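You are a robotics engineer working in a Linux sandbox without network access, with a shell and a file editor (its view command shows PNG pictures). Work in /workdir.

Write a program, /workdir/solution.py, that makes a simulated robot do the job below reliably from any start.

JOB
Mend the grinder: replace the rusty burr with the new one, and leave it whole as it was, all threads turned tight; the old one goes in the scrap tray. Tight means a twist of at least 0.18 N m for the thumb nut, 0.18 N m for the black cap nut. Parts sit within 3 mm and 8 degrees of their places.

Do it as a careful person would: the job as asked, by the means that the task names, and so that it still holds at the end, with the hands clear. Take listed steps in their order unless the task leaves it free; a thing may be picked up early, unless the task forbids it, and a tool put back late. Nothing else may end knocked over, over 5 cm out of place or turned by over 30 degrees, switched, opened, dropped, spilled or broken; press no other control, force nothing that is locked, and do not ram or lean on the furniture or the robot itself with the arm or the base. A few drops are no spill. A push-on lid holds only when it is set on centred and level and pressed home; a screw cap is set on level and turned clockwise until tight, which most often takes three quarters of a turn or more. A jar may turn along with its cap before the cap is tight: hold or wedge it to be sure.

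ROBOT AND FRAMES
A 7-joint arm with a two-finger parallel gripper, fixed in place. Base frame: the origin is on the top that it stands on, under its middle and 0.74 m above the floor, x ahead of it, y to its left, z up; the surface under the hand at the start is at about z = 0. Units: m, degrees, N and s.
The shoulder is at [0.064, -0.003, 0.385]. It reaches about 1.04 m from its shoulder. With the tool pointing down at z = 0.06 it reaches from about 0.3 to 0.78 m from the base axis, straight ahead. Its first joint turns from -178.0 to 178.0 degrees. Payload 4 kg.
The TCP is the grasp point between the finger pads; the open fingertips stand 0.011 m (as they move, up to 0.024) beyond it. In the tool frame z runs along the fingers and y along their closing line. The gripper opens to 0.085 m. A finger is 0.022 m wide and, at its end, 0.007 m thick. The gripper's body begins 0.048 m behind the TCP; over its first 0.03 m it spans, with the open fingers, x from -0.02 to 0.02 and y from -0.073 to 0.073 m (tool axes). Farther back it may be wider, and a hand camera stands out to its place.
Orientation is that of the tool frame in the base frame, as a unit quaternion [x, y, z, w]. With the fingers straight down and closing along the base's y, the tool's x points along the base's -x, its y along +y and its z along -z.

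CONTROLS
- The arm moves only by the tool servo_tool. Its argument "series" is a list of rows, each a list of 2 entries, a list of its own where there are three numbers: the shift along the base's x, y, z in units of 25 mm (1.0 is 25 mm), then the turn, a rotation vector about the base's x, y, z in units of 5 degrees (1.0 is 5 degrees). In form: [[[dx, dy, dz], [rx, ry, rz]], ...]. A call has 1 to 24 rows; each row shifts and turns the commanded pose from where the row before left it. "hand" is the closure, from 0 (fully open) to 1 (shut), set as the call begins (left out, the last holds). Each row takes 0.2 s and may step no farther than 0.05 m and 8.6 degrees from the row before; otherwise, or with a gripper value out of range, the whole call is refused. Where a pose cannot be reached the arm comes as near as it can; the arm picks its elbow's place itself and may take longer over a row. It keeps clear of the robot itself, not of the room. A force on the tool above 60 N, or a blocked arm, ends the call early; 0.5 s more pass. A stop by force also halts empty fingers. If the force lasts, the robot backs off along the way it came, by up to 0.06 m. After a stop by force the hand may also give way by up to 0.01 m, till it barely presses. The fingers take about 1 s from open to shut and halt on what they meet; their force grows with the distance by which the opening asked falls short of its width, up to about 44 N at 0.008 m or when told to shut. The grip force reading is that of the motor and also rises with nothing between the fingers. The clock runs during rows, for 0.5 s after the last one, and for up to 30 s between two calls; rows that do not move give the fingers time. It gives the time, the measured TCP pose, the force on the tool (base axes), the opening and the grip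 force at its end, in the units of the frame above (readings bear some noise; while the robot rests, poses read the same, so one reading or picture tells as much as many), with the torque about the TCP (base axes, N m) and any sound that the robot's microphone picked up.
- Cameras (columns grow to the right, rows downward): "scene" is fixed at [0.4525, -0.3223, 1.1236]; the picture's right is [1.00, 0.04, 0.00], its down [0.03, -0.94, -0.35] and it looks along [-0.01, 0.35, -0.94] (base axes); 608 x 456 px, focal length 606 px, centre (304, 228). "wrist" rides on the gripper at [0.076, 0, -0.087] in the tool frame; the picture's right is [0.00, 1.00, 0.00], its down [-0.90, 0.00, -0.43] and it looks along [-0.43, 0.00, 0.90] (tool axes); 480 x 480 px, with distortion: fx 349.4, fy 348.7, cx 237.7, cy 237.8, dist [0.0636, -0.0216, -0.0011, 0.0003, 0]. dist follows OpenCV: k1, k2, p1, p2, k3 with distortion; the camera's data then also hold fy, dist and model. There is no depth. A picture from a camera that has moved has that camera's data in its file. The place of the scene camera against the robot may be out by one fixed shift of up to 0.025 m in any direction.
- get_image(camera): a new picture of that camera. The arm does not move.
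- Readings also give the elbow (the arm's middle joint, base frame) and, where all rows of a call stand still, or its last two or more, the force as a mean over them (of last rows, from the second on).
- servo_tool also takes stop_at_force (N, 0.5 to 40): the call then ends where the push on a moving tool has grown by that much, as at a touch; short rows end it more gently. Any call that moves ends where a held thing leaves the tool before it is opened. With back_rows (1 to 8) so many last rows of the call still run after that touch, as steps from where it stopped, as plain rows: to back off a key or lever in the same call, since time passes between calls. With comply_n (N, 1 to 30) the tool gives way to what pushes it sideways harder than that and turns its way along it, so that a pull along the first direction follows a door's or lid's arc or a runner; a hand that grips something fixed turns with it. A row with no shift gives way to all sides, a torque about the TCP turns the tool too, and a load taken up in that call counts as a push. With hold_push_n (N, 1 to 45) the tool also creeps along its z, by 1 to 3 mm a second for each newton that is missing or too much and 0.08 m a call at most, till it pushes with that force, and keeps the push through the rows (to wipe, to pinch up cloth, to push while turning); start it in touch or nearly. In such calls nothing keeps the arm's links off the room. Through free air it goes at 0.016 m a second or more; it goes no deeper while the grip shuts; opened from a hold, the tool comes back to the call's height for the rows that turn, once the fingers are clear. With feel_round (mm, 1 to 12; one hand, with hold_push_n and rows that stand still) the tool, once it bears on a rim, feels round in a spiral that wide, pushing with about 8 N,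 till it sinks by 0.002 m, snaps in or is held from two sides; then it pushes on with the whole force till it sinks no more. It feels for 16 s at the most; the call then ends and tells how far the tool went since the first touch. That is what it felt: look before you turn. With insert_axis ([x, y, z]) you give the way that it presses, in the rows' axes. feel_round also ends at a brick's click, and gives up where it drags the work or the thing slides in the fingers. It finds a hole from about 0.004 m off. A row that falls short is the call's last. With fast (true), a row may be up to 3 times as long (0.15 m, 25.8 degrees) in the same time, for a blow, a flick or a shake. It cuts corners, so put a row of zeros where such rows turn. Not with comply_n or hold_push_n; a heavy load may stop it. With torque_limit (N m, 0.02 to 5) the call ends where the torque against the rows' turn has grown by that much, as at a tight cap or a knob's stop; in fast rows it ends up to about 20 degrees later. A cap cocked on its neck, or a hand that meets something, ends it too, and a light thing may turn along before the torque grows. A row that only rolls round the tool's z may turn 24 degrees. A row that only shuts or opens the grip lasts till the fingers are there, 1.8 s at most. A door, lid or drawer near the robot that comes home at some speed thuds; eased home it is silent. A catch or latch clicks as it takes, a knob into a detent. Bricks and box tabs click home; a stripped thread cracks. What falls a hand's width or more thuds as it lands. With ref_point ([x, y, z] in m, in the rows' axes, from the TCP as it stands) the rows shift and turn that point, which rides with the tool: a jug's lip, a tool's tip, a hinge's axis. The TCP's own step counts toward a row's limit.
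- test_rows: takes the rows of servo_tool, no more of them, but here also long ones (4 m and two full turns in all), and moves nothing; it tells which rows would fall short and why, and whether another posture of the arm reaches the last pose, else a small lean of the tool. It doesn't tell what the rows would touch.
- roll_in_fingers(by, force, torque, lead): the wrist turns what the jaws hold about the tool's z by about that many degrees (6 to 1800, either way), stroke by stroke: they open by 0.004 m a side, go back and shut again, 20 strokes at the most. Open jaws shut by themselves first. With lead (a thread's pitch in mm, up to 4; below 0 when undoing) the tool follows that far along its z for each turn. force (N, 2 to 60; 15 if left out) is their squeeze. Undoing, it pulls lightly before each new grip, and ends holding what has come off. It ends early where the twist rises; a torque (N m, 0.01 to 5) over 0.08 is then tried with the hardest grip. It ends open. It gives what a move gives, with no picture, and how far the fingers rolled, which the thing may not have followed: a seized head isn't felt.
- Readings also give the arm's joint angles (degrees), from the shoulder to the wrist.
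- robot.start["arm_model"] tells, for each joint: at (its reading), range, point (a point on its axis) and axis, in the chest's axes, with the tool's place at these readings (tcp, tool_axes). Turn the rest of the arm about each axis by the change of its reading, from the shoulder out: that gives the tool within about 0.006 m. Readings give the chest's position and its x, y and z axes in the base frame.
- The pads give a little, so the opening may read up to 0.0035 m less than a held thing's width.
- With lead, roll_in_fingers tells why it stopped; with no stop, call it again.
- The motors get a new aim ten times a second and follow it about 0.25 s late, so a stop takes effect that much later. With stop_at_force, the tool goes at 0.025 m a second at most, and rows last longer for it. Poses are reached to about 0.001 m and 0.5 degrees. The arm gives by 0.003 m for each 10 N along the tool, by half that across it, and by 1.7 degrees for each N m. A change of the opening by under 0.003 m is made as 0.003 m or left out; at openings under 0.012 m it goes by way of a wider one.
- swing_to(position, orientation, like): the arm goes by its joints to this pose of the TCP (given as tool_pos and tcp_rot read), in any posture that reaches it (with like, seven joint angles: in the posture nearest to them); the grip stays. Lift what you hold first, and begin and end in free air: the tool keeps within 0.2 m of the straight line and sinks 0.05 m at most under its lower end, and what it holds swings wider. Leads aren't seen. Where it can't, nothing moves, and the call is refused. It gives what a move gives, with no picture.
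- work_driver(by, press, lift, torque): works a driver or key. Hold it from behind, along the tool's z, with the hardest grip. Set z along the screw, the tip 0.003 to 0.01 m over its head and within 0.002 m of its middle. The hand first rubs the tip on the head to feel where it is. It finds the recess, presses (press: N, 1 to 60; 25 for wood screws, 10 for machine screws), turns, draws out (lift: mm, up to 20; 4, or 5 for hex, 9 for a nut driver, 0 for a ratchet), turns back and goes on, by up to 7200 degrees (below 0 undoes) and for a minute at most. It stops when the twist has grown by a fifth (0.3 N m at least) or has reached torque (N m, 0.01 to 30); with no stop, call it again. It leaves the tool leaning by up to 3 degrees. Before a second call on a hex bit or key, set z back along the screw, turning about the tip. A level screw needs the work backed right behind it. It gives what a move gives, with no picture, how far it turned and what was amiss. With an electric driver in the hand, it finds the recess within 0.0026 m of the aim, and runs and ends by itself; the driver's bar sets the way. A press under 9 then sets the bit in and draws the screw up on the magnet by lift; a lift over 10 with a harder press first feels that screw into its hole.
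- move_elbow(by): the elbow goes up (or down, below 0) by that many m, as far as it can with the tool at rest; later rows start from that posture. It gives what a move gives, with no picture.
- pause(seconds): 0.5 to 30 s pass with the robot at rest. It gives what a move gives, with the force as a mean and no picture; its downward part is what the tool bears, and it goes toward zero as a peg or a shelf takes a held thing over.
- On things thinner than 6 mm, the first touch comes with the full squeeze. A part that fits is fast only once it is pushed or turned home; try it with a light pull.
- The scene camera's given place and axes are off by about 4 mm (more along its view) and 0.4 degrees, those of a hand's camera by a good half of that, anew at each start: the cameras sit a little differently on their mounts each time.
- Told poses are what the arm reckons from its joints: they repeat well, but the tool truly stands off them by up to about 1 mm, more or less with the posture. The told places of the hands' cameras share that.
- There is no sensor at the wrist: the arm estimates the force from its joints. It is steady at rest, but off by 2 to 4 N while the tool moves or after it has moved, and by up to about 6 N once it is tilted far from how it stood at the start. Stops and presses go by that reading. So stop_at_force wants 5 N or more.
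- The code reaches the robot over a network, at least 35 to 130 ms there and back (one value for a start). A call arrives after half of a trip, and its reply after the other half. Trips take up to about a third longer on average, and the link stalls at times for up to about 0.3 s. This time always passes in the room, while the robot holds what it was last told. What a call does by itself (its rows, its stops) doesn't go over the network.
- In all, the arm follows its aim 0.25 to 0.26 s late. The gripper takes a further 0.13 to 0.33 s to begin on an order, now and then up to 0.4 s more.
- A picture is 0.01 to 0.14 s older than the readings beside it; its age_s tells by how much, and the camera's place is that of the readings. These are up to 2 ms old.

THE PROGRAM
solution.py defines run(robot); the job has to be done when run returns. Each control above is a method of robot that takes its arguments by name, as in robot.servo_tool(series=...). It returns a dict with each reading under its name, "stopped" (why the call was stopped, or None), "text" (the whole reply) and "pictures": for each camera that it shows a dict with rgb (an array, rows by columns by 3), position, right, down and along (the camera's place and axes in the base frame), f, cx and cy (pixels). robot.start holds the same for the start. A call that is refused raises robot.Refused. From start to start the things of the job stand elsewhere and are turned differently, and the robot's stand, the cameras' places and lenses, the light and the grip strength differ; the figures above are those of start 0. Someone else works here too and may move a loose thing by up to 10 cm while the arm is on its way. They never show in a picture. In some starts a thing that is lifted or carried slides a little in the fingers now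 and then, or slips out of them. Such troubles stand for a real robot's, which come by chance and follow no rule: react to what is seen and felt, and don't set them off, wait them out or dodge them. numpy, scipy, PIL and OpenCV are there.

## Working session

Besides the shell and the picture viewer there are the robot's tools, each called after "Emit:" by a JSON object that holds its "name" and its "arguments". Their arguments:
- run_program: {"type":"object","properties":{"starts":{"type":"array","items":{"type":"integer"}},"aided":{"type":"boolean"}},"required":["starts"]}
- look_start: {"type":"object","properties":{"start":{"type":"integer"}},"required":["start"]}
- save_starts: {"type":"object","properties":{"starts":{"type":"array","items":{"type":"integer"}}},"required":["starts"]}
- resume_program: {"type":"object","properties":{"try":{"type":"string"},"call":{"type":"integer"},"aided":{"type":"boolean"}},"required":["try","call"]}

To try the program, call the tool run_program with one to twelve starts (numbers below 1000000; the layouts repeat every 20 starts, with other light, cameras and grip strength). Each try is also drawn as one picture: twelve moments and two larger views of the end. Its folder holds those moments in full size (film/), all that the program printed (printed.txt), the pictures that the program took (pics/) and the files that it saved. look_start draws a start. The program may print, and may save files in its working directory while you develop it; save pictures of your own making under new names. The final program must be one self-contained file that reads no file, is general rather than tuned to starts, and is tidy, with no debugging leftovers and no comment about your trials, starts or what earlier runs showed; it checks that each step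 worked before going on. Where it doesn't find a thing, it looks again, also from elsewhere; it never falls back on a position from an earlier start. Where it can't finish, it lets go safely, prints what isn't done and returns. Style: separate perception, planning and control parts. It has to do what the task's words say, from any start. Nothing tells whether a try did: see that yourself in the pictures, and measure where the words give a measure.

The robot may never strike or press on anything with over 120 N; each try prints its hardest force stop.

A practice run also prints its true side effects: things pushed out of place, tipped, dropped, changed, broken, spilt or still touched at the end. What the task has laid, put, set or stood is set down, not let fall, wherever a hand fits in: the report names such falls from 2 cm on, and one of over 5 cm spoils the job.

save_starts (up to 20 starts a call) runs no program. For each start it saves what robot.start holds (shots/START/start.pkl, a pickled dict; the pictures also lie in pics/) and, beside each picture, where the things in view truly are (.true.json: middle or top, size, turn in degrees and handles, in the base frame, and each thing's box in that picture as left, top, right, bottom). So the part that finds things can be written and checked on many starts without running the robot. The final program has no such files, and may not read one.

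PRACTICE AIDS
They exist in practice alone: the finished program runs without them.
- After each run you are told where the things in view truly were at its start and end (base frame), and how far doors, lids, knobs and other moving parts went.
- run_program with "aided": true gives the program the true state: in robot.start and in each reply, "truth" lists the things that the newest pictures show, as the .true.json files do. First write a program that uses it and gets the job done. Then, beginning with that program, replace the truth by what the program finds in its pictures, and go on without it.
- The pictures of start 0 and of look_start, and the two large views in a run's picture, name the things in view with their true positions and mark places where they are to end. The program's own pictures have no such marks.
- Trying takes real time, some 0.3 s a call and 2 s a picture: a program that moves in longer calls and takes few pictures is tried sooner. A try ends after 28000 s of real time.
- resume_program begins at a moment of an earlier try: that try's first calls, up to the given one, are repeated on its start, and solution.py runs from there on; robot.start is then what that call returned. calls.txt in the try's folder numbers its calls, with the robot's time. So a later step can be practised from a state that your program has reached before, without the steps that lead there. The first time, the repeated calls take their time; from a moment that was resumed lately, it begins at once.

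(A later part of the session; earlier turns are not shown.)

```bash
cd /workdir; ls; ls dev runs | head -120; wc -l src/*; cat dev/mk.sh; cat dev/tip.py; cat dev/drop.py
```

```text
data
dev
pics
runs
shots
solution.py
src
start0
v
dev:
around.sh
base.py
drop.py
e1.py
e10.py
e2.py
e3.py
e4.py
e5.py
e6.py
e7.py
e8.py
e9.py
last.sh
lib.py
lib0.py
mk.sh
mont.py
recm.py
rl.py
rp.py
short.py
show.sh
stats.py
strokes.py
t1.py
t10.py
t11.py
t12.py
t13.py
t14.py
t15.py
t16.py
t2.py
t3.py
t4.py
t5.py
t6.py
t7.py
t8.py
t9.py
t9b.py
tip.py
wrap.py

runs:
002_start0
003_start0
004_start0
005_start0
006_start0
007_start0
008_start0
008_start1
008_start13
008_start14
008_start3
008_start5
008_start8
008_start9
009_start13
009_start14
009_start5
009_start8
009_start9
010_start0
010_start1
011_start20
011_start22
011_start26
011_start27
011_start28
011_start29
011_start31
011_start32
011_start33
011_start35
011_start36
011_start38
012_start0
012_start9
013_start0
013_start1
013_start10
013_start15
013_start2
013_start3
013_start4
013_start5
013_start6
013_start7
013_start8
013_start9
014_start11
014_start12
014_start13
014_start14
014_start16
014_start17
014_start18
014_start19
015_start1
015_start10
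015_start13
015_start16
015_start5
015_start8
  167 src/a_geometry.py
  162 src/b_things.py
  404 src/c_perception.py
  242 src/d_planning.py
  664 src/e_control.py
 1639 total
#!/bin/bash
# mk.sh dev [extra] | final
cd /workdir
if [ "$1" = final ]; then cat src/*.py > solution.py; else cat src/*.py dev/wrap.py $2 > solution.py; fi
python -c "import solution" && wc -l solution.py


# ---- fault injection: tip the load over on the table ----
_CHANCE = 0.8
_plain_install = _install
def _install():
    _plain_install()
    st = dict(done=set(), rng=None)
    pick = Workshop.pick
    def my_pick(self, thing):
        if st['rng'] is None: st['rng'] = np.random.default_rng(int(self.robot.start['pictures']['scene']['rgb'].sum()))
        rng = st['rng']
        pick(self, thing)
        if thing.name == 'rusty burr': st['late'] = True
        if not st.get('late') or thing.name in st['done']: return
        st['done'].add(thing.name)
        if rng.random() > _CHANCE: return
        terrain = self.terrain(); places = free_places(terrain, self.overlook(), self.arm.aim[:3, 3])
        def options():
            for place in places[::3]:
                c = cells(place[None], COARSE_CELL)
                if terrain.to_body[c][0] < (0.11 if thing.kind is HOPPER else 0.07) or terrain.to_edge[c][0] < 0.12: continue
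                for wrist in rng.permutation(np.arange(-120, 121, 30)):
                    tilt = turn(x=rng.choice([-85, 85])) if thing.kind in (HOPPER, CRANK) else turn(y=-rng.choice([90, 100, 110]))
                    tool = shift(z=rng.uniform(0.05, 0.07)) @ standing_at(thing.kind.shape, self.held, turn(z=bearing_of(place) + wrist) @ tilt @ tool_pose([0, 0, 0], 0), place, 0)
                    if terrain.admits(tool, 0.05, 0.014): yield tool; break
        arm = self.arm
        for tool in itertools.islice(options(), 12):
            if arm.height < 0.28: arm.rise(0.3 - arm.height)
            if not arm.swing_to(shift(z=0.2) @ tool): continue
            if arm.reaches([tool]) and arm.move(tool, force=10): break
        else: return self._unwind()
        _log('INJECTED TIP')
        self.arm.open(self.arm.gap + 0.02); self.arm.move(self.arm.aim @ shift(z=-0.05)); self.arm.loaded = False; self._unwind()
        raise Trouble('tipped')
    Workshop.pick = my_pick


# ---- fault injection: let go of the load at a random row ----
_CHANCE, _SKIP = 0.5, ()
_plain_install = _install
def _install():
    _plain_install()
    st = dict(rows=None, done=set(), rng=None, phase='')
    pick, follow = Workshop.pick, Arm.follow
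    def my_pick(self, thing):
        if st['rng'] is None: st['rng'] = np.random.default_rng(int(self.robot.start['pictures']['scene']['rgb'].sum()))
        fresh = self.load is not thing
        pick(self, thing)
        key = (thing.name, self.new_burr.pose is not None and self.seated(self.new_burr))
        if fresh:
            st['rows'] = None
            if key not in st['done'] and thing.name not in _SKIP and st['rng'].random() < _CHANCE:
                st['rows'] = st['rng'].uniform(0.02, 0.26)
            st['done'].add(key)
    def my_follow(self, poses, gap=None, **options):
        if self.loaded and st['rows'] is not None and gap is None and 'hold_push_n' not in options:
            way = np.cumsum([np.linalg.norm((b - a)[:3, 3]) for a, b in zip([self.aim] + poses, poses)])
            if way[-1] > st['rows']:
                k = int(np.searchsorted(way, st['rows'])); st['rows'] = None
                if not follow(self, poses[:k + 1], **options): return False
                _log('INJECTED DROP')
                follow(self, [self.aim], gap=self.gap + 0.014); follow(self, [self.aim], gap=0)
                if self.gap < 0.006: raise Trouble('it slipped out of the fingers')
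                self.loaded = True
                return follow(self, poses[k + 1:], **options) if poses[k + 1:] else True
            st['rows'] -= way[-1]
        if 'torque_limit' in options or gap is not None and self.loaded: st['rows'] = None
        return follow(self, poses, gap, **options)
    Workshop.pick, Arm.follow = my_pick, my_follow
```

```bash
cd /workdir; cat src/a_geometry.py src/b_things.py
```

```text
"""Replace the rusty burr of a hand grinder.

The file has four parts: geometry (shapes of the things and of the hand), perception
(finding those shapes in pictures), planning (grasps, parking places and paths) and
control (arm motions and the steps of the job). Lengths are in m and angles in degrees;
a pose is a 4 x 4 matrix in the base frame.
"""
import contextlib
import itertools
import math
from dataclasses import dataclass, replace
from functools import lru_cache, partial

import cv2
import numpy as np
from scipy import ndimage
from scipy.spatial import ConvexHull
from scipy.spatial.transform import Rotation


# ======================================================================================
# Geometry
# ======================================================================================

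UP = np.array([0.0, 0.0, 1.0])


def unit(vector):
    return vector / np.maximum(np.linalg.norm(vector, axis=-1, keepdims=True), 1e-12)


def wrap(angle, period=360.0):
    return (angle + period / 2) % period - period / 2


def shift(x=0.0, y=0.0, z=0.0):
    pose = np.eye(4)
    pose[:3, 3] = x, y, z
    return pose


def turn(x=0.0, y=0.0, z=0.0):
    """Pose of a rotation vector."""
    pose = np.eye(4)
    pose[:3, :3] = Rotation.from_rotvec([x, y, z], degrees=True).as_matrix()
    return pose


def inverse(pose):
    return np.linalg.inv(pose)


def apply(pose, points):
    return np.asarray(points, float) @ pose[:3, :3].T + pose[:3, 3]


def placed_at(pose, position):
    """The same orientation at another position."""
    pose = pose.copy()
    pose[:3, 3] = position
    return pose


def yaw_of(pose):
    return math.degrees(math.atan2(-pose[0, 1], pose[1, 1]))


def tilt_of(pose):
    return math.degrees(math.acos(np.clip(pose[2, 2], -1, 1)))


def turn_between(start, end):
    """Rotation vector, in base axes, that takes one orientation to another."""
    return Rotation.from_matrix(end[:3, :3] @ start[:3, :3].T).as_rotvec(degrees=True)


def tilted(pose, about, tilt):
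    """The pose turned about a point of its own frame, by the least that gives it this tilt."""
    axis = np.cross(pose[:3, 2], UP)
    pivot = shift(*apply(pose, about))
    return pivot @ turn(*unit(axis) * (tilt_of(pose) - tilt)) @ inverse(pivot) @ pose


def circle(radius, z, x=0.0, y=0.0, sides=32):
    angles = np.arange(sides) * 2 * np.pi / sides
    return np.column_stack([x + radius * np.cos(angles), y + radius * np.sin(angles), np.full(sides, z)])


def rectangle(half_x, half_y, z, x=0.0, y=0.0):
    return np.array([[x + i * half_x, y + j * half_y, z] for i, j in ((1, 1), (-1, 1), (-1, -1), (1, -1))])


class Solid:
    """A convex body."""

    def __init__(self, *corners):
        self.corners = np.vstack(corners)
        self.hull = ConvexHull(self.corners)
        self.planes = np.unique(self.hull.equations.round(7), axis=0)

    def edges(self):
        """Each edge as its two ends and the normals of the two faces that meet there."""
        normals = self.hull.equations[:, :3]
        for i, (face, neighbours) in enumerate(zip(self.hull.simplices, self.hull.neighbors)):
            for k, j in enumerate(neighbours):
                if j > i and normals[i] @ normals[j] < 0.9999:
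                    yield (*self.corners[np.delete(face, k)], normals[i], normals[j])

    def contains(self, points, skin=0.0003):
        return (points @ self.planes[:, :3].T + self.planes[:, 3]).max(axis=1) < -skin

    def hides(self, points, eye, skin=0.0003):
        """Whether the body lies between each point and the eye."""
        outside = points @ self.planes[:, :3].T + self.planes[:, 3] + skin
        rate = (eye - points) @ self.planes[:, :3].T
        crossing = -outside / np.where(np.abs(rate) < 1e-12, 1e-12, rate)
        enter = np.where(rate < 0, crossing, 0.0).max(axis=1)
        leave = np.where(rate >= 0, crossing, 1.0).min(axis=1)
        return np.maximum(enter, 0.0) < leave


def box(half_x, half_y, bottom, top, x=0.0, y=0.0):
    return Solid(rectangle(half_x, half_y, bottom, x, y), rectangle(half_x, half_y, top, x, y))


def lathe(*profile, x=0.0, y=0.0):
    """A round body from (radius, height) pairs."""
    return Solid(*(circle(radius, z, x, y) for radius, z in profile))


class Shape:
    """Convex solids and flat loops (holes, rims), with points sampled along all their edges.

    A loop runs anticlockwise when seen from the side on which it is visible.
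    """

    def __init__(self, solids, loops=(), spacing=0.002):
        self.solids, self.loops = solids, loops
        self.corners = np.vstack([solid.corners for solid in solids])
        self.centre = (self.corners.min(axis=0) + self.corners.max(axis=0)) / 2
        edges = [(*edge, False) for solid in solids for edge in solid.edges()]
        for loop in loops:
            normal = unit(np.cross(loop[1] - loop[0], loop[2] - loop[1]))
            edges += [(a, b, normal, normal, True) for a, b in zip(loop, np.roll(loop, 1, axis=0))]
        samples = []
        for a, b, left, right, drawn in edges:
            length = np.linalg.norm(b - a)
            count = max(1, round(length / spacing))
            for step in (np.arange(count) + 0.5) / count:
                samples.append([*(a + step * (b - a)), *(b - a) / count, *left, *right, drawn or left @ right < 0.5])
        samples = np.array(samples)
        samples = samples[~np.any([solid.contains(samples[:, :3]) for solid in solids], axis=0)]
        self.points, self.spans, self.left, self.right = np.split(samples[:, :12], 4, axis=1)
        self.sharp = samples[:, 12] > 0
        self.bulk = np.vstack([self.points[::2] * [share, share, 1] for share in (1, 0.66, 0.33, 0.05)])

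    def hides(self, points, eye):
        return np.any([solid.hides(points, eye) for solid in self.solids], axis=0)

    def visible_edges(self, eye):
        """Sample points that an eye sees as outline or crease, with the stretch each stands for."""
        sight = unit(eye - self.points)
        left, right = (sight * self.left).sum(axis=1), (sight * self.right).sum(axis=1)
        shown = ((left > 0) != (right > 0)) | (self.sharp & (np.minimum(left, right) > 0.1))
        points, spans = self.points[shown], self.spans[shown]
        seen = ~self.hides(points, eye)
        return points[seen], spans[seen]


# The hand. Its camera stands out on the tool's +x side, which is called its heading.

ARM_AXIS = np.array([0.06, 0.0])
FULL_GAP = 0.0852
CAMERA_MOUNT = shift(0.0758, 0.0, -0.0865) @ turn(y=-25.53) @ turn(z=90)


def tool_pose(position, heading, pitch=0.0):
    """Fingers down and the camera towards `heading`; a positive pitch lifts the camera."""
    return shift(*position) @ turn(z=heading) @ turn(y=-pitch) @ turn(x=180)


def heading_of(tool):
    return math.degrees(math.atan2(tool[0, 1], -tool[1, 1]))


def bearing_of(point):
    return math.degrees(math.atan2(point[1] - ARM_AXIS[1], point[0] - ARM_AXIS[0]))


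def radius_of(point):
    return np.linalg.norm(np.asarray(point)[..., :2] - ARM_AXIS, axis=-1)


def wrist_angle(tool):
    """About where the last joint stands in this pose; it turns 175 degrees either way."""
    return wrap(heading_of(tool) - bearing_of(tool[:3, 3]))


@lru_cache(maxsize=None)
def finger_shape(gap_mm):
    half = gap_mm / 2000
    tip = 0.0245 - 0.0135 * (2 * half / FULL_GAP) ** 2.6
    solids = []
    for side in (1, -1):
        back = side * (half + 0.009)
        solids += [
            box(0.011, 0.0035, tip - 0.038, tip, y=side * (half + 0.0035)),
            Solid(rectangle(0.008, 0.003, tip - 0.010, y=back), rectangle(0.0135, 0.008, tip - 0.040, y=back)),
            Solid(rectangle(0.015, 0.008, tip - 0.042, y=back), rectangle(0.0195, 0.008, -0.062, y=side * 0.016)),
            Solid(rectangle(0.0135, 0.008, tip - 0.045, y=side * (half + 0.02)),
                  rectangle(0.0135, 0.012, -0.05, y=side * (0.052 + 0.2 * half)))]
    return Shape(solids, spacing=0.005)


def fingers(gap):
    return finger_shape(max(0, round(gap * 1000)))


HAND_BODY = np.vstack([Shape([box(0.02, 0.05, -0.078, -0.048), box(0.035, 0.025, -0.125, -0.075, x=0.066)],
                             spacing=0.01).points]
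                      + [circle(0.04 if z > -0.14 else 0.05, z, sides=20) for z in np.arange(-0.08, -0.36, -0.02)])


def hand_points(gap):
    return np.vstack([fingers(gap).points, HAND_BODY])


# The things. Each has its origin under its axis, at its foot; the grinder's x runs through its
# two studs and its crank points along +y.

STUD_X = 0.085
BOARD_HALF, BOARD_TOP = np.array([0.112, 0.062]), 0.07
STUD_TOP, SPINDLE_TOP = 0.087, 0.166
THREAD_PITCH = 0.001
TRAY_FLOOR = 0.004

GRINDER = Shape([box(0.119, 0.07, 0.0, 0.01), box(0.105, 0.055, 0.01, 0.063), box(*BOARD_HALF, 0.063, BOARD_TOP),
                 box(0.005, 0.009, 0.03, 0.04, y=-0.064),
                 box(0.004, 0.004, BOARD_TOP, 0.156), lathe((0.003, 0.156), (0.003, SPINDLE_TOP))]
                + [lathe((0.003, BOARD_TOP), (0.003, STUD_TOP), x=x) for x in (-STUD_X, STUD_X)], spacing=0.003)


@dataclass(eq=False)
class Kind:
    """What a thing looks like, how it can lie and how it is held."""
    shape: Shape
    colour: str
    symmetry: float             # the turn about its axis after which it looks the same; 0 if round
    fill: float = 0.8           # the share of its outline that shows this colour
    sure: float = 0.33          # the score from which a fit is believed
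    grip: float = 0.0           # height of the TCP over its foot when it is held upright
    width: float = 0.0          # between the fingers
    slack: float = 0.016        # how much wider than that the fingers open
    headings: tuple = tuple(range(0, 360, 15))      # of the hand against the thing, the best first
    handle: tuple = None        # where the fingertips can take it when it has fallen over
    rolls: tuple = (0,)         # turns about its y that give the ways it can lie

    def settled(self, pose):
        """About how it comes to lie on the table when it is let go in this pose."""
        tilt = min(np.abs(self.rolls), key=lambda roll: abs(roll - tilt_of(pose)))
        return resting(self.shape, tilted(pose, self.shape.centre, tilt), 0.0)

    def plainest(self, pose):
        """A plain ring is the same either way up, so it counts as upright."""
        if self.rolls == (0, 90) and tilt_of(pose) > 90:
            return pose @ shift(*2 * self.shape.centre) @ turn(y=180)
        return pose


def through_hole(loop, height):
    return [loop + height * UP, loop[::-1]]


BURR_SHAPE = Shape([lathe((0.019, 0.0), (0.0215, 0.004), (0.011, 0.024)), lathe((0.012, 0.018), (0.012, 0.036))],
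                   through_hole(rectangle(0.0044, 0.0044, 0.0), 0.036))
NEW_BURR = Kind(BURR_SHAPE, 'steel', 90, fill=0.35, sure=0.28, grip=0.05, width=0.024, handle=(0, 0, 0.029),
                rolls=(0, 106, 180))
RUSTY_BURR = replace(NEW_BURR, colour='rust', fill=0.55)
HOPPER = Kind(Shape([box(0.029, 0.1, 0.0, 0.006), lathe((0.025, 0.006), (0.025, 0.024)),
                     lathe((0.025, 0.024), (0.042, 0.0515)), lathe((0.0133, 0.0515), (0.0133, 0.06))],
                    [circle(0.039, 0.0515), rectangle(0.0075, 0.039, 0.053), circle(0.006, 0.06, sides=16)]
                    + [circle(0.004, 0.006, y=y, sides=12) for y in (-STUD_X, STUD_X)], spacing=0.003),
              'red', 180, fill=0.6, grip=0.07, width=0.026, slack=0.008, headings=(-90, 90), rolls=(0, 75))
THUMB_NUT = Kind(Shape([lathe((0.0075, 0.0), (0.0075, 0.008)), lathe((0.0133, 0.008), (0.0133, 0.022))],
                       through_hole(circle(0.0034, 0.0, sides=12), 0.022)),
                 'yellow', 0, grip=0.034, width=0.026, slack=0.012, handle=(0, 0, 0.015), rolls=(0, 90, 180))
COLLAR = Kind(Shape([lathe((0.017, 0.0), (0.017, 0.014))], through_hole(circle(0.0076, 0.0, sides=16), 0.014)),
              'black', 0, grip=0.0265, width=0.034, handle=(0, 0, 0.007), rolls=(0, 90))
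CRANK = Kind(Shape([box(0.012, 0.012, 0.0, 0.012), box(0.0075, 0.043, 0.0, 0.01, y=0.055),
                    lathe((0.0065, 0.01), (0.012, 0.0255), (0.012, 0.0405), (0.0058, 0.048), y=0.088)],
                   through_hole(rectangle(0.0045, 0.0045, 0.0), 0.012)),
             'steel', 360, fill=0.5, grip=0.026, width=0.024, headings=(-90, 90), handle=(0, 0.088, 0.033),
             rolls=(0, 82, -82))
CAP_NUT = Kind(Shape([lathe((0.013, 0.0), (0.013, 0.015), (0.0113, 0.0193), (0.0065, 0.0214), (0.001, 0.022))],
                     [circle(0.0034, 0.0, sides=12)[::-1]]),
               'black', 0, grip=0.028, width=0.026, slack=0.012, handle=(0, 0, 0.01), rolls=(0, 90, 180))
TRAY = Kind(Shape([box(0.065, 0.05, 0.0, TRAY_FLOOR)]
                  + [box(0.0015, 0.05, 0.0, 0.03, x=x) for x in (-0.0635, 0.0635)]
                  + [box(0.065, 0.0015, 0.0, 0.03, y=y) for y in (-0.0485, 0.0485)], spacing=0.004), 'blue', 180)

# The colours that each body may be taken for.
LOOKS = {GRINDER: (), TRAY.shape: (), BURR_SHAPE: ('steel', 'rust'), HOPPER.shape: ('rust',), CRANK.shape: ('steel',),
         THUMB_NUT.shape: ('yellow', 'rust'), COLLAR.shape: ('black', 'steel'), CAP_NUT.shape: ('black', 'steel')}


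@dataclass(eq=False)
class Thing:
    name: str
    kind: Kind
    seat: np.ndarray = None     # its place in the grinder's frame
    threaded: bool = False
    pose: np.ndarray = None     # where it stands; None while it is held or not known
    tight: bool = False         # whether the hand has turned it tight


def grinder_parts():
    """The parts of the whole grinder, in the order in which they come off."""
    return [Thing('cap nut', CAP_NUT, shift(z=0.156), threaded=True),
            Thing('crank', CRANK, shift(z=0.144)),
            Thing('collar', COLLAR, shift(z=0.13)),
            Thing('left thumb nut', THUMB_NUT, shift(-STUD_X, 0.0, 0.076), threaded=True),
            Thing('right thumb nut', THUMB_NUT, shift(STUD_X, 0.0, 0.076), threaded=True),
            Thing('hopper', HOPPER, shift(z=BOARD_TOP) @ turn(z=90)),
            Thing('rusty burr', RUSTY_BURR, shift(z=BOARD_TOP))]


def resting(shape, pose, level):
    """The pose raised or lowered till the shape stands on this level."""
    return shift(z=level - apply(pose, shape.corners)[:, 2].min()) @ pose
```

```bash
cd /workdir; cat src/c_perception.py
```

```text
# ======================================================================================
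# Perception
# ======================================================================================

# How far a pose may be off before a fit: along and about x, y and z.
ON_LEVEL = (0.004, 0.004, 0.0001, 0.1, 0.1, 15)
CROOKED = (0.004, 0.004, 0.004, 10, 10, 10)
ON_POST = (0.0002, 0.0002, 0.004, 0.1, 0.1, 6)
IN_FINGERS = (0.00005, 0.00005, 0.002, 0.1, 0.1, 0.1)
SHIFTED = (0.0007, 0.0005, 0.003, 2, 3, 3)


class View:
    """A picture with its camera. `gap` is the finger gap if the hand's camera took it."""

    def __init__(self, picture, tint=None, gap=None):
        rgb = picture['rgb'].astype(np.float32)
        self.size = np.array(rgb.shape[1::-1])
        self.focal = np.array([picture['f'], picture.get('fy', picture['f'])])
        self.middle = np.array([picture['cx'], picture['cy']])
        self.distortion = np.array(picture.get('dist', np.zeros(5)), float)
        axes = np.column_stack([picture['right'], picture['down'], picture['along']])
        self.pose = shift(*picture['position']) @ turn(*Rotation.from_matrix(axes).as_rotvec(degrees=True))
        self.tool = None if gap is None else self.pose @ inverse(CAMERA_MOUNT)
        self.hand = [] if gap is None else [(fingers(gap), self.tool)]
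        self.light = cv2.GaussianBlur((rgb / 255) ** 2.2, (0, 0), 0.7)
        logs = np.log(cv2.GaussianBlur(rgb, (0, 0), 1.0) + 8)
        across, down = (cv2.Sobel(logs, cv2.CV_32F, *order) / 8 for order in ((1, 0), (0, 1)))
        self.slopes = np.dstack([(a * b).mean(axis=2) for a, b in ((across, across), (across, down), (down, down))])
        self.chroma, self.level = logs[..., [0, 2]] - logs[..., [1]], logs.max(axis=2)
        if tint is None:
            tint = np.median(self.chroma[self.level > np.percentile(self.level, 60)], axis=0)
        self._balance(tint)
        self.move_camera(self.pose)

    def move_camera(self, pose):
        self.pose = pose
        self.hand_mask = self.silhouette(self.hand, grow=8)

    def add_to_hand(self, shape, held):
        self.hand.append((shape, self.tool @ held))
        self.move_camera(self.pose)

    def balance_on(self, points):
        """Take the table's colour from these points, most of which show it."""
        pixels = np.round(self.project(points)).astype(int).clip(0, self.size - 1)
        self._balance(np.median(self.chroma[pixels[:, 1], pixels[:, 0]], axis=0))

    def _balance(self, tint):
        """Colours are log ratios against the table, which cancels the camera's cast and exposure."""
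        plain = self.level > np.percentile(self.level, 80)
        for tolerance in (0.08, 0.05, 0.03):
            alike = (np.linalg.norm(self.chroma - tint, axis=2) < tolerance) & (self.level > np.median(self.level) - 0.3)
            if alike.mean() > 0.05:
                plain, tint = alike, np.median(self.chroma[alike], axis=0)
        self.tint = tint
        red, blue = np.moveaxis(self.chroma - tint, 2, 0)
        bright = self.level - np.median(self.level[plain])
        warmth = np.clip((red - blue) / 2, 0, np.clip(-0.25 * bright, 0, 0.07))
        table = (np.hypot(red - warmth, blue + warmth) < 0.055) & (bright > -0.6)
        # Steel mirrors the table, so it also shows by its flutes and edges. The crank's knob is tan.
        rough = cv2.morphologyEx(bright, cv2.MORPH_GRADIENT, disc(2)) > 0.16
        steel = opened((rough | ~table) & (red < 0.2) & (np.abs(blue - 0.1) < 0.35), 2)
        steel = opened(ndimage.binary_fill_holes(~opened(~steel, 3)), 4)
        self.masks = {'table': table,
                      'steel': steel,
                      'yellow': (blue < -0.35) & (red < 0.4),
                      'red': (red > 0.42) & (blue > 0.0),
                      'rust': (red > 0.2) & (red - blue > 0.41) & (blue > -0.35),
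                      'blue': (blue > 0.45) & (red < -0.15),
                      'black': (bright < -0.55) & (red < 0.12) & (blue > 0.04) & (blue < 0.5)}

    def mask(self, colour):
        return self.masks[colour] & ~self.hand_mask

    def pixels(self, points):
        """Pixels of points in the camera's frame."""
        x, y = (points[:, :2] / np.maximum(points[:, 2:], 0.005)).T
        k1, k2, p1, p2, k3 = self.distortion
        r = np.minimum(x * x + y * y, 1.5)
        gain = 1 + r * (k1 + r * (k2 + r * k3))
        bent = [x * gain + 2 * p1 * x * y + p2 * (r + 2 * x * x), y * gain + p1 * (r + 2 * y * y) + 2 * p2 * x * y]
        return np.column_stack(bent) * self.focal + self.middle

    def project(self, points):
        return self.pixels(apply(inverse(self.pose), points))

    def lookup(self, mask, points):
        """The mask's value at each point; False outside the picture."""
        pixels = np.round(self.project(points)).astype(int)
        inside = ((pixels >= 0) & (pixels < self.size)).all(axis=1)
        pixels[~inside] = 0
        return inside & mask[pixels[:, 1], pixels[:, 0]]

    def on_level(self, pixel, level):
        """The point at that height which a pixel shows."""
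        ideal = cv2.undistortPoints(((pixel - self.middle) / self.focal).reshape(1, 1, 2), np.eye(3), self.distortion)
        ray = self.pose[:3, :3] @ np.append(ideal, 1.0)
        return self.pose[:3, 3] + ray * (level - self.pose[2, 3]) / min(ray[2], -1e-3)

    def silhouette(self, bodies, grow=0):
        mask = np.zeros(self.size[::-1], np.uint8)
        for shape, pose in bodies:
            to_camera = inverse(self.pose) @ pose
            for solid in shape.solids:
                corners = apply(to_camera, solid.corners)
                if corners[:, 2].min() > 0.0:
                    outline = cv2.convexHull(np.round(self.pixels(corners).clip(-4000, 4000) * 4).astype(np.int32))
                    cv2.fillConvexPoly(mask, outline, 1, shift=2)
        return grown(mask, grow)

    def edge_support(self, shape, pose, offsets):
        """How much of the shape's edges would lie on the picture's, for each offset of its position."""
        points, spans = shape.visible_edges(apply(inverse(pose), self.pose[:3, 3]))
        every = slice(None, None, len(points) // 120 + 1)
        pixels = self.project(apply(pose, points[every]))
        along = self.project(apply(pose, points[every] + spans[every])) - pixels
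        x, y = unit(along).T
        centre = apply(pose, [shape.centre])
        moved = (pixels + (self.project(centre + offsets) - self.project(centre))[:, None]).astype(np.float32)
        slopes = cv2.remap(self.slopes * ~self.hand_mask[..., None], moved[..., 0], moved[..., 1], cv2.INTER_LINEAR)
        energy = np.maximum((slopes * np.column_stack([y * y, -2 * x * y, x * x])).sum(axis=2), 0)
        return energy / (energy + 0.05 ** 2) @ np.linalg.norm(along, axis=1)

    def match_edges(self, shape, to_camera, reach, scenery):
        """Look up to `reach` pixels to either side of the shape's visible edges for edges in the picture."""
        points, spans = shape.visible_edges(inverse(to_camera)[:3, 3])
        seen = apply(to_camera, points)
        pixels = self.pixels(seen)
        keep = (seen[:, 2] > 0.02) & ((pixels > reach + 3) & (pixels < self.size - reach - 4)).all(axis=1)
        for other, pose in self.hand + scenery:
            to_other = inverse(pose) @ self.pose
            keep[keep] = ~other.hides(apply(to_other, seen[keep]), to_other[:3, 3])
        points, pixels = points[keep], pixels[keep]
        along = self.pixels(apply(to_camera, points + spans[keep])) - pixels
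        normals = unit(along)[:, ::-1] * [1, -1]
        offsets, weights = self._nearest_edges(pixels, normals, reach) if keep.any() else (np.zeros(0), np.zeros(0))
        return Edges(points, pixels + offsets[:, None] * normals, normals, weights, np.linalg.norm(along, axis=1))

    def _nearest_edges(self, pixels, normals, reach):
        steps = np.arange(-reach - 1, reach + 1.01, 0.5)
        grid = (pixels[:, None] + steps[:, None] * normals[:, None]).astype(np.float32)
        profile = cv2.remap(self.light, grid[..., 0], grid[..., 1], cv2.INTER_LINEAR)
        slope = np.linalg.norm(profile[:, 2:] - profile[:, :-2], axis=2)
        before, here, after = slope[:, :-2], slope[:, 1:-1], slope[:, 2:]
        grey = (profile[:, 2:-2].mean(axis=2) + 1e-4) ** (1 / 2.2)
        contrast = here / (2.2 * grey ** 1.2 * (grey + 0.12))
        strength = contrast ** 2 / (contrast ** 2 + 0.08 ** 2) * ((here >= before) & (here > after))
        steps = steps[2:-2]
        best = np.arange(len(pixels)), (strength * np.exp(-0.5 * (steps / reach) ** 2)).argmax(axis=1)
        peak = (before - after)[best] / np.minimum((before - 2 * here + after)[best], -1e-9)
        return steps[best[1]] + 0.25 * peak.clip(-1, 1), strength[best]


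@dataclass
class Edges:
    """Points of a shape, the picture's edges found for them, and how clear and how long those are."""
    points: np.ndarray
    pixels: np.ndarray
    normals: np.ndarray
    weights: np.ndarray
    lengths: np.ndarray


@dataclass
class Match:
    pose: np.ndarray
    score: float


def best(matches):
    return max(matches, key=lambda match: match.score, default=Match(None, 0.0))


def disc(radius):
    return cv2.getStructuringElement(cv2.MORPH_ELLIPSE, (2 * radius + 1, 2 * radius + 1))


def opened(mask, radius):
    return cv2.morphologyEx(mask.astype(np.uint8), cv2.MORPH_OPEN, disc(radius)) > 0


def grown(mask, radius):
    return cv2.dilate(mask.astype(np.uint8), disc(radius)) > 0


def nudge(change):
    """Pose of three shifts and three turns."""
    return shift(*change[:3]) @ turn(*change[3:6])


def fit_edges(shape, views, to_camera, spread, reaches, scenery=()):
    """Find the numbers x, expected within `spread` of zero, that lay the shape on the pictures' edges.

    `to_camera(x, view)` is the shape's pose in a camera. Returns x and the share of the
    shape's visible edges that the pictures then confirm.
    """
    spread = np.array(spread, float)
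    x, score = np.zeros(len(spread)), 0.0
    for reach in reaches:
        found = [view.match_edges(shape, to_camera(x * spread, view), reach, list(scenery)) for view in views]

        def misses(at):
            return np.concatenate([((view.pixels(apply(to_camera(at * spread, view), edges.points)) - edges.pixels)
                                    * edges.normals).sum(axis=1) for view, edges in zip(views, found)])

        evidence = np.concatenate([edges.weights * edges.lengths for edges in found])
        miss, step = misses(x), np.zeros(len(x))
        slopes = np.column_stack([(misses(x + 1e-3 * axis) - miss) / 1e-3 for axis in np.eye(len(x))])
        for scale in (reach, reach / 2, reach / 4):
            weights = evidence / 2.5 / (1 + ((miss + slopes @ step) / scale) ** 2)
            step = -np.linalg.solve(slopes.T @ (weights[:, None] * slopes) + np.eye(len(x)),
                                    slopes.T @ (weights * miss) + x)
        x = x + step
        confirmed = evidence @ np.exp(-0.5 * ((miss + slopes @ step) / 0.8) ** 2)
        score = confirmed / (sum(edges.lengths.sum() for edges in found) + 30)
    return x * spread, float(score)


def fit_pose(shape, views, pose, spread, scenery, axes):
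    """Refine a pose; `spread` is how far it may be off along and about `axes`.

    Blur and shade make things look a little larger or smaller, so the size is fitted too.
    """
    rest, middle = inverse(axes) @ pose, shift(*shape.centre)

    def to_camera(x, view):
        swell = middle @ np.diag([1 + x[6]] * 3 + [1]) @ inverse(middle)
        return inverse(view.pose) @ axes @ nudge(x) @ rest @ swell

    spread = (*spread, 0.0004 / np.abs(shape.corners - shape.centre).max())
    change, score = fit_edges(shape, views, to_camera, spread, (6, 4, 3, 2, 2), scenery)
    return Match(axes @ nudge(change) @ rest, score)


def slide(shape, views, pose, reach=0.012):
    """Shift a pose sideways to where the shape's edges meet the most edges of the pictures."""
    steps = np.arange(-reach, reach + 0.0005, 0.001)
    offsets = np.stack(np.meshgrid(steps, steps, 0.0), axis=-1).reshape(-1, 3)
    return shift(*offsets[sum(view.edge_support(shape, pose, offsets) for view in views).argmax()]) @ pose


def blobs(mask, split=0):
    """Each patch of a mask with its area and middle; also the lumps of a patch that are thicker than `split`."""
    count, labels, stats, middles = cv2.connectedComponentsWithStats(mask.astype(np.uint8))
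    areas = stats[:, cv2.CC_STAT_AREA]
    found = [(labels == i, areas[i], middles[i]) for i in range(1, count) if areas[i] >= 20]
    lumps = blobs(opened(mask, split)) if split else []
    return found + [lump for lump in lumps if lump[1] < 0.6 * areas[labels[lump[0]][0]]]


def spot_grinder(view):
    """Rough pose of the grinder, front and back unknown: two yellow nuts with the red hopper between."""
    nuts = [view.on_level(middle, 0.094) for _, _, middle in blobs(view.mask('yellow'))]
    red = view.mask('red')
    plate = np.vstack([circle(0.015, 0.076, x=x) for x in (-0.056, 0.056)] + [circle(0.036, 0.115)])
    matches = [Match(None, 0.25)]
    for i, one in enumerate(nuts):
        for other in nuts[:i]:
            x, y, _ = (one + other) / 2
            misfit = abs(np.linalg.norm(one - other) / (2 * STUD_X) - 1)
            if misfit < 0.12 and 0.2 < radius_of([x, y]) < 0.9:
                pose = shift(x, y) @ turn(z=math.degrees(math.atan2(*(one - other)[1::-1])))
                matches.append(Match(pose, view.lookup(red, apply(pose, plate)).mean() - misfit))
    return best(matches).pose


def measure_grinder(views, rough, parts):
    """Fit the whole grinder and the mounting error of the hand's camera to pictures from several sides."""
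    solids = GRINDER.solids + [Solid(apply(part.seat, solid.corners))
                               for part in parts for solid in part.kind.shape.solids]
    whole = Shape(solids, [apply(part.seat, loop) for part in parts for loop in part.kind.shape.loops], spacing=0.003)
    spread = [0.005, 0.005, 0.001, 0, 0, 2] + [0.003, 0.003, 0.003, 0.3, 0.3, 0.3]
    fits = []
    for start in (rough, rough @ turn(z=180)):
        x, score = fit_edges(whole, views, lambda x, view: inverse(view.pose @ nudge(x[6:])) @ start @ nudge(x),
                             spread, (10, 8, 6, 4, 3, 2, 2))
        fits.append((Match(start @ nudge(x), score), nudge(x[6:])))
    return max(fits, key=lambda fit: fit[0].score)


class Finder:
    """Looks for one kind of thing among the bodies whose places are known."""

    def __init__(self, kind, grinder, scenery):
        self.kind, self.grinder, self.scenery = kind, grinder, scenery
        self._patches = lru_cache(maxsize=None)(self._unexplained)

    def _unexplained(self, view):
        """Pixels of the thing's colour that no known body accounts for."""
        alike = [(shape, pose) for shape, pose in self.scenery if self.kind.colour in LOOKS[shape]]
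        return opened(view.mask(self.kind.colour) & ~view.silhouette(alike, grow=4), 1)

    def sightings(self, view):
        """For each patch of the right colour and size on the table or the grinder, the poses that would give it."""
        hidden = view.silhouette(self.scenery, grow=3) | view.hand_mask
        ground = view.mask('table') | hidden
        found = []
        for patch, area, middle in blobs(self._patches(view), split=7):
            if ground[grown(patch, 8) & ~grown(patch, 4)].mean() > 0.4:
                found.append(self._explain(view, patch, area, middle, hidden))
        return sorted(filter(None, found), key=lambda matches: -matches[0].score)

    def _levels(self, view, pixel):
        """Heights of the surfaces that a thing seen at this pixel may be standing on."""
        def local(level):
            return apply(inverse(self.grinder), view.on_level(pixel, level + self.kind.shape.centre[2]))[:2]

        levels = [] if (np.abs(local(0.0)) < BOARD_HALF).all() else [0.0]
        levels += [level for level in (BOARD_TOP, 0.076, 0.085) if (np.abs(local(level)) < BOARD_HALF).all()]
        reach = 0.02 + np.linalg.norm(self.kind.shape.centre[:2])
        return levels + [level for level in (0.1, 0.115, 0.13, 0.144, 0.156, 0.165)
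                         if np.linalg.norm(local(level)) < reach]

    def _explain(self, view, patch, area, middle, hidden):
        shape, matches = self.kind.shape, []
        step = 6 if np.ptp(shape.corners, axis=0).max() > 0.1 else 22.5
        for level in self._levels(view, middle):
            for roll in self.kind.rolls:
                period = 360 if roll % 180 else self.kind.symmetry
                tries = []
                for yaw in np.arange(0, max(period, 1), step):
                    pose = resting(shape, turn(z=yaw) @ turn(y=roll), level)
                    match = self._lay_over(view, pose, patch, area, middle, hidden)
                    if match is None:
                        break
                    tries.append(match)
                matches += sorted(tries, key=lambda match: -match.score)[:2 if step < 10 else 4]
        return sorted((match for match in matches if match.score > 0.35 * self.kind.fill), key=lambda match: -match.score)

    def _lay_over(self, view, pose, patch, area, middle, hidden):
        """Slide the pose under a patch and score the overlap; None if their sizes differ too much."""
        centre = apply(pose, self.kind.shape.centre)
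        target = view.on_level(middle, centre[2])
        pose = shift(*(target - centre)) @ pose
        for last in (False, True):
            outline = view.silhouette([(self.kind.shape, pose)]) & (patch | ~hidden)
            moments = cv2.moments(outline.astype(np.uint8), True)
            if not 0.25 * area < moments['m00'] < 3 * area / self.kind.fill:
                return None
            if last:
                shared = np.count_nonzero(outline & patch)
                return Match(pose, shared / (area + moments['m00'] - shared))
            drawn = np.array([moments['m10'], moments['m01']]) / moments['m00']
            pose = shift(*(target - view.on_level(drawn, centre[2]))) @ pose

    def candidates(self, view):
        """Places worth a closer look, the likeliest first."""
        fits = [best(self.track([view], match.pose) for match in matches[:3]) for matches in self.sightings(view)]
        return sorted(fits, key=lambda match: -match.score)

    def identify(self, views, guess):
        """The best explanation of what close pictures show near a guessed pose."""
        shape = self.kind.shape
        near = apply(guess, shape.centre)
        poses = [match.pose for view in views for matches in self.sightings(view) for match in matches
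                 if np.linalg.norm((apply(match.pose, shape.centre) - near)[:2]) < 0.05]
        poses.append(slide(shape, views, guess, reach=0.03))
        fits = sorted((self.track(views, pose) for pose in poses), key=lambda match: -match.score)
        if not 0.1 < fits[0].score < self.kind.sure + 0.08:
            return fits[0]
        chance = np.random.default_rng(0)
        crooked = []
        for i in range(60):
            pose = fits[i % min(len(fits), 4)].pose
            centre, foot = apply(pose, shape.centre), apply(pose, shape.corners)[:, 2].min()
            axes = placed_at(pose, centre)
            reach = np.minimum(30, np.degrees(0.015 / np.abs(shape.corners - shape.centre).max(axis=0)[[1, 0]]))
            pose = axes @ turn(*chance.uniform(-reach, reach)) @ inverse(axes) @ pose
            pose = resting(shape, pose, foot + chance.choice([0, 0, 0.01, 0.02]))
            crooked.append(self.refine(views, slide(shape, views, pose), CROOKED))
        crooked = best(self.refine(views, match.pose, CROOKED)
                       for match in sorted(crooked, key=lambda match: -match.score)[:5])
        return crooked if crooked.score > fits[0].score + 0.06 else fits[0]

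    def track(self, views, pose):
        """Fit a thing that lies as the pose says, but maybe a little to one side."""
        return self.refine(views, slide(self.kind.shape, views, pose), ON_LEVEL)

    def follow(self, views, pose, spread, axes):
        """Fit a thing that may have slid along the z of `axes` or swung about their y."""
        match = self.refine(views, pose, spread, axes)
        if match.score > self.kind.sure + 0.12:
            return match
        moved = best(self.refine(views, axes @ shift(z=slid) @ turn(y=swung) @ inverse(axes) @ pose, SHIFTED, axes)
                     for slid in (-0.008, -0.004, 0, 0.004, 0.008) for swung in range(-24, 25, 6))
        return moved if moved.score > match.score + 0.06 else match

    def refine(self, views, pose, spread, axes=None):
        axes = shift(*apply(pose, self.kind.shape.centre)) if axes is None else axes
        match = fit_pose(self.kind.shape, views, pose, spread, self.scenery, axes)
        return Match(match.pose, match.score * self._colour_agreement(views, match.pose))

    def _colour_agreement(self, views, pose):
        """1 if the thing's colour fills its outline and ends there, else less."""
        shared = either = 0
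        for view in views:
            outline = view.silhouette([(self.kind.shape, pose)])
            colour = view.mask(self.kind.colour)
            shared += np.count_nonzero(outline & colour)
            either += np.count_nonzero((outline & ~view.hand_mask) | (self._patches(view) & grown(outline, 8)))
        return min(1.0, shared / (either + 1) / self.kind.fill)
```

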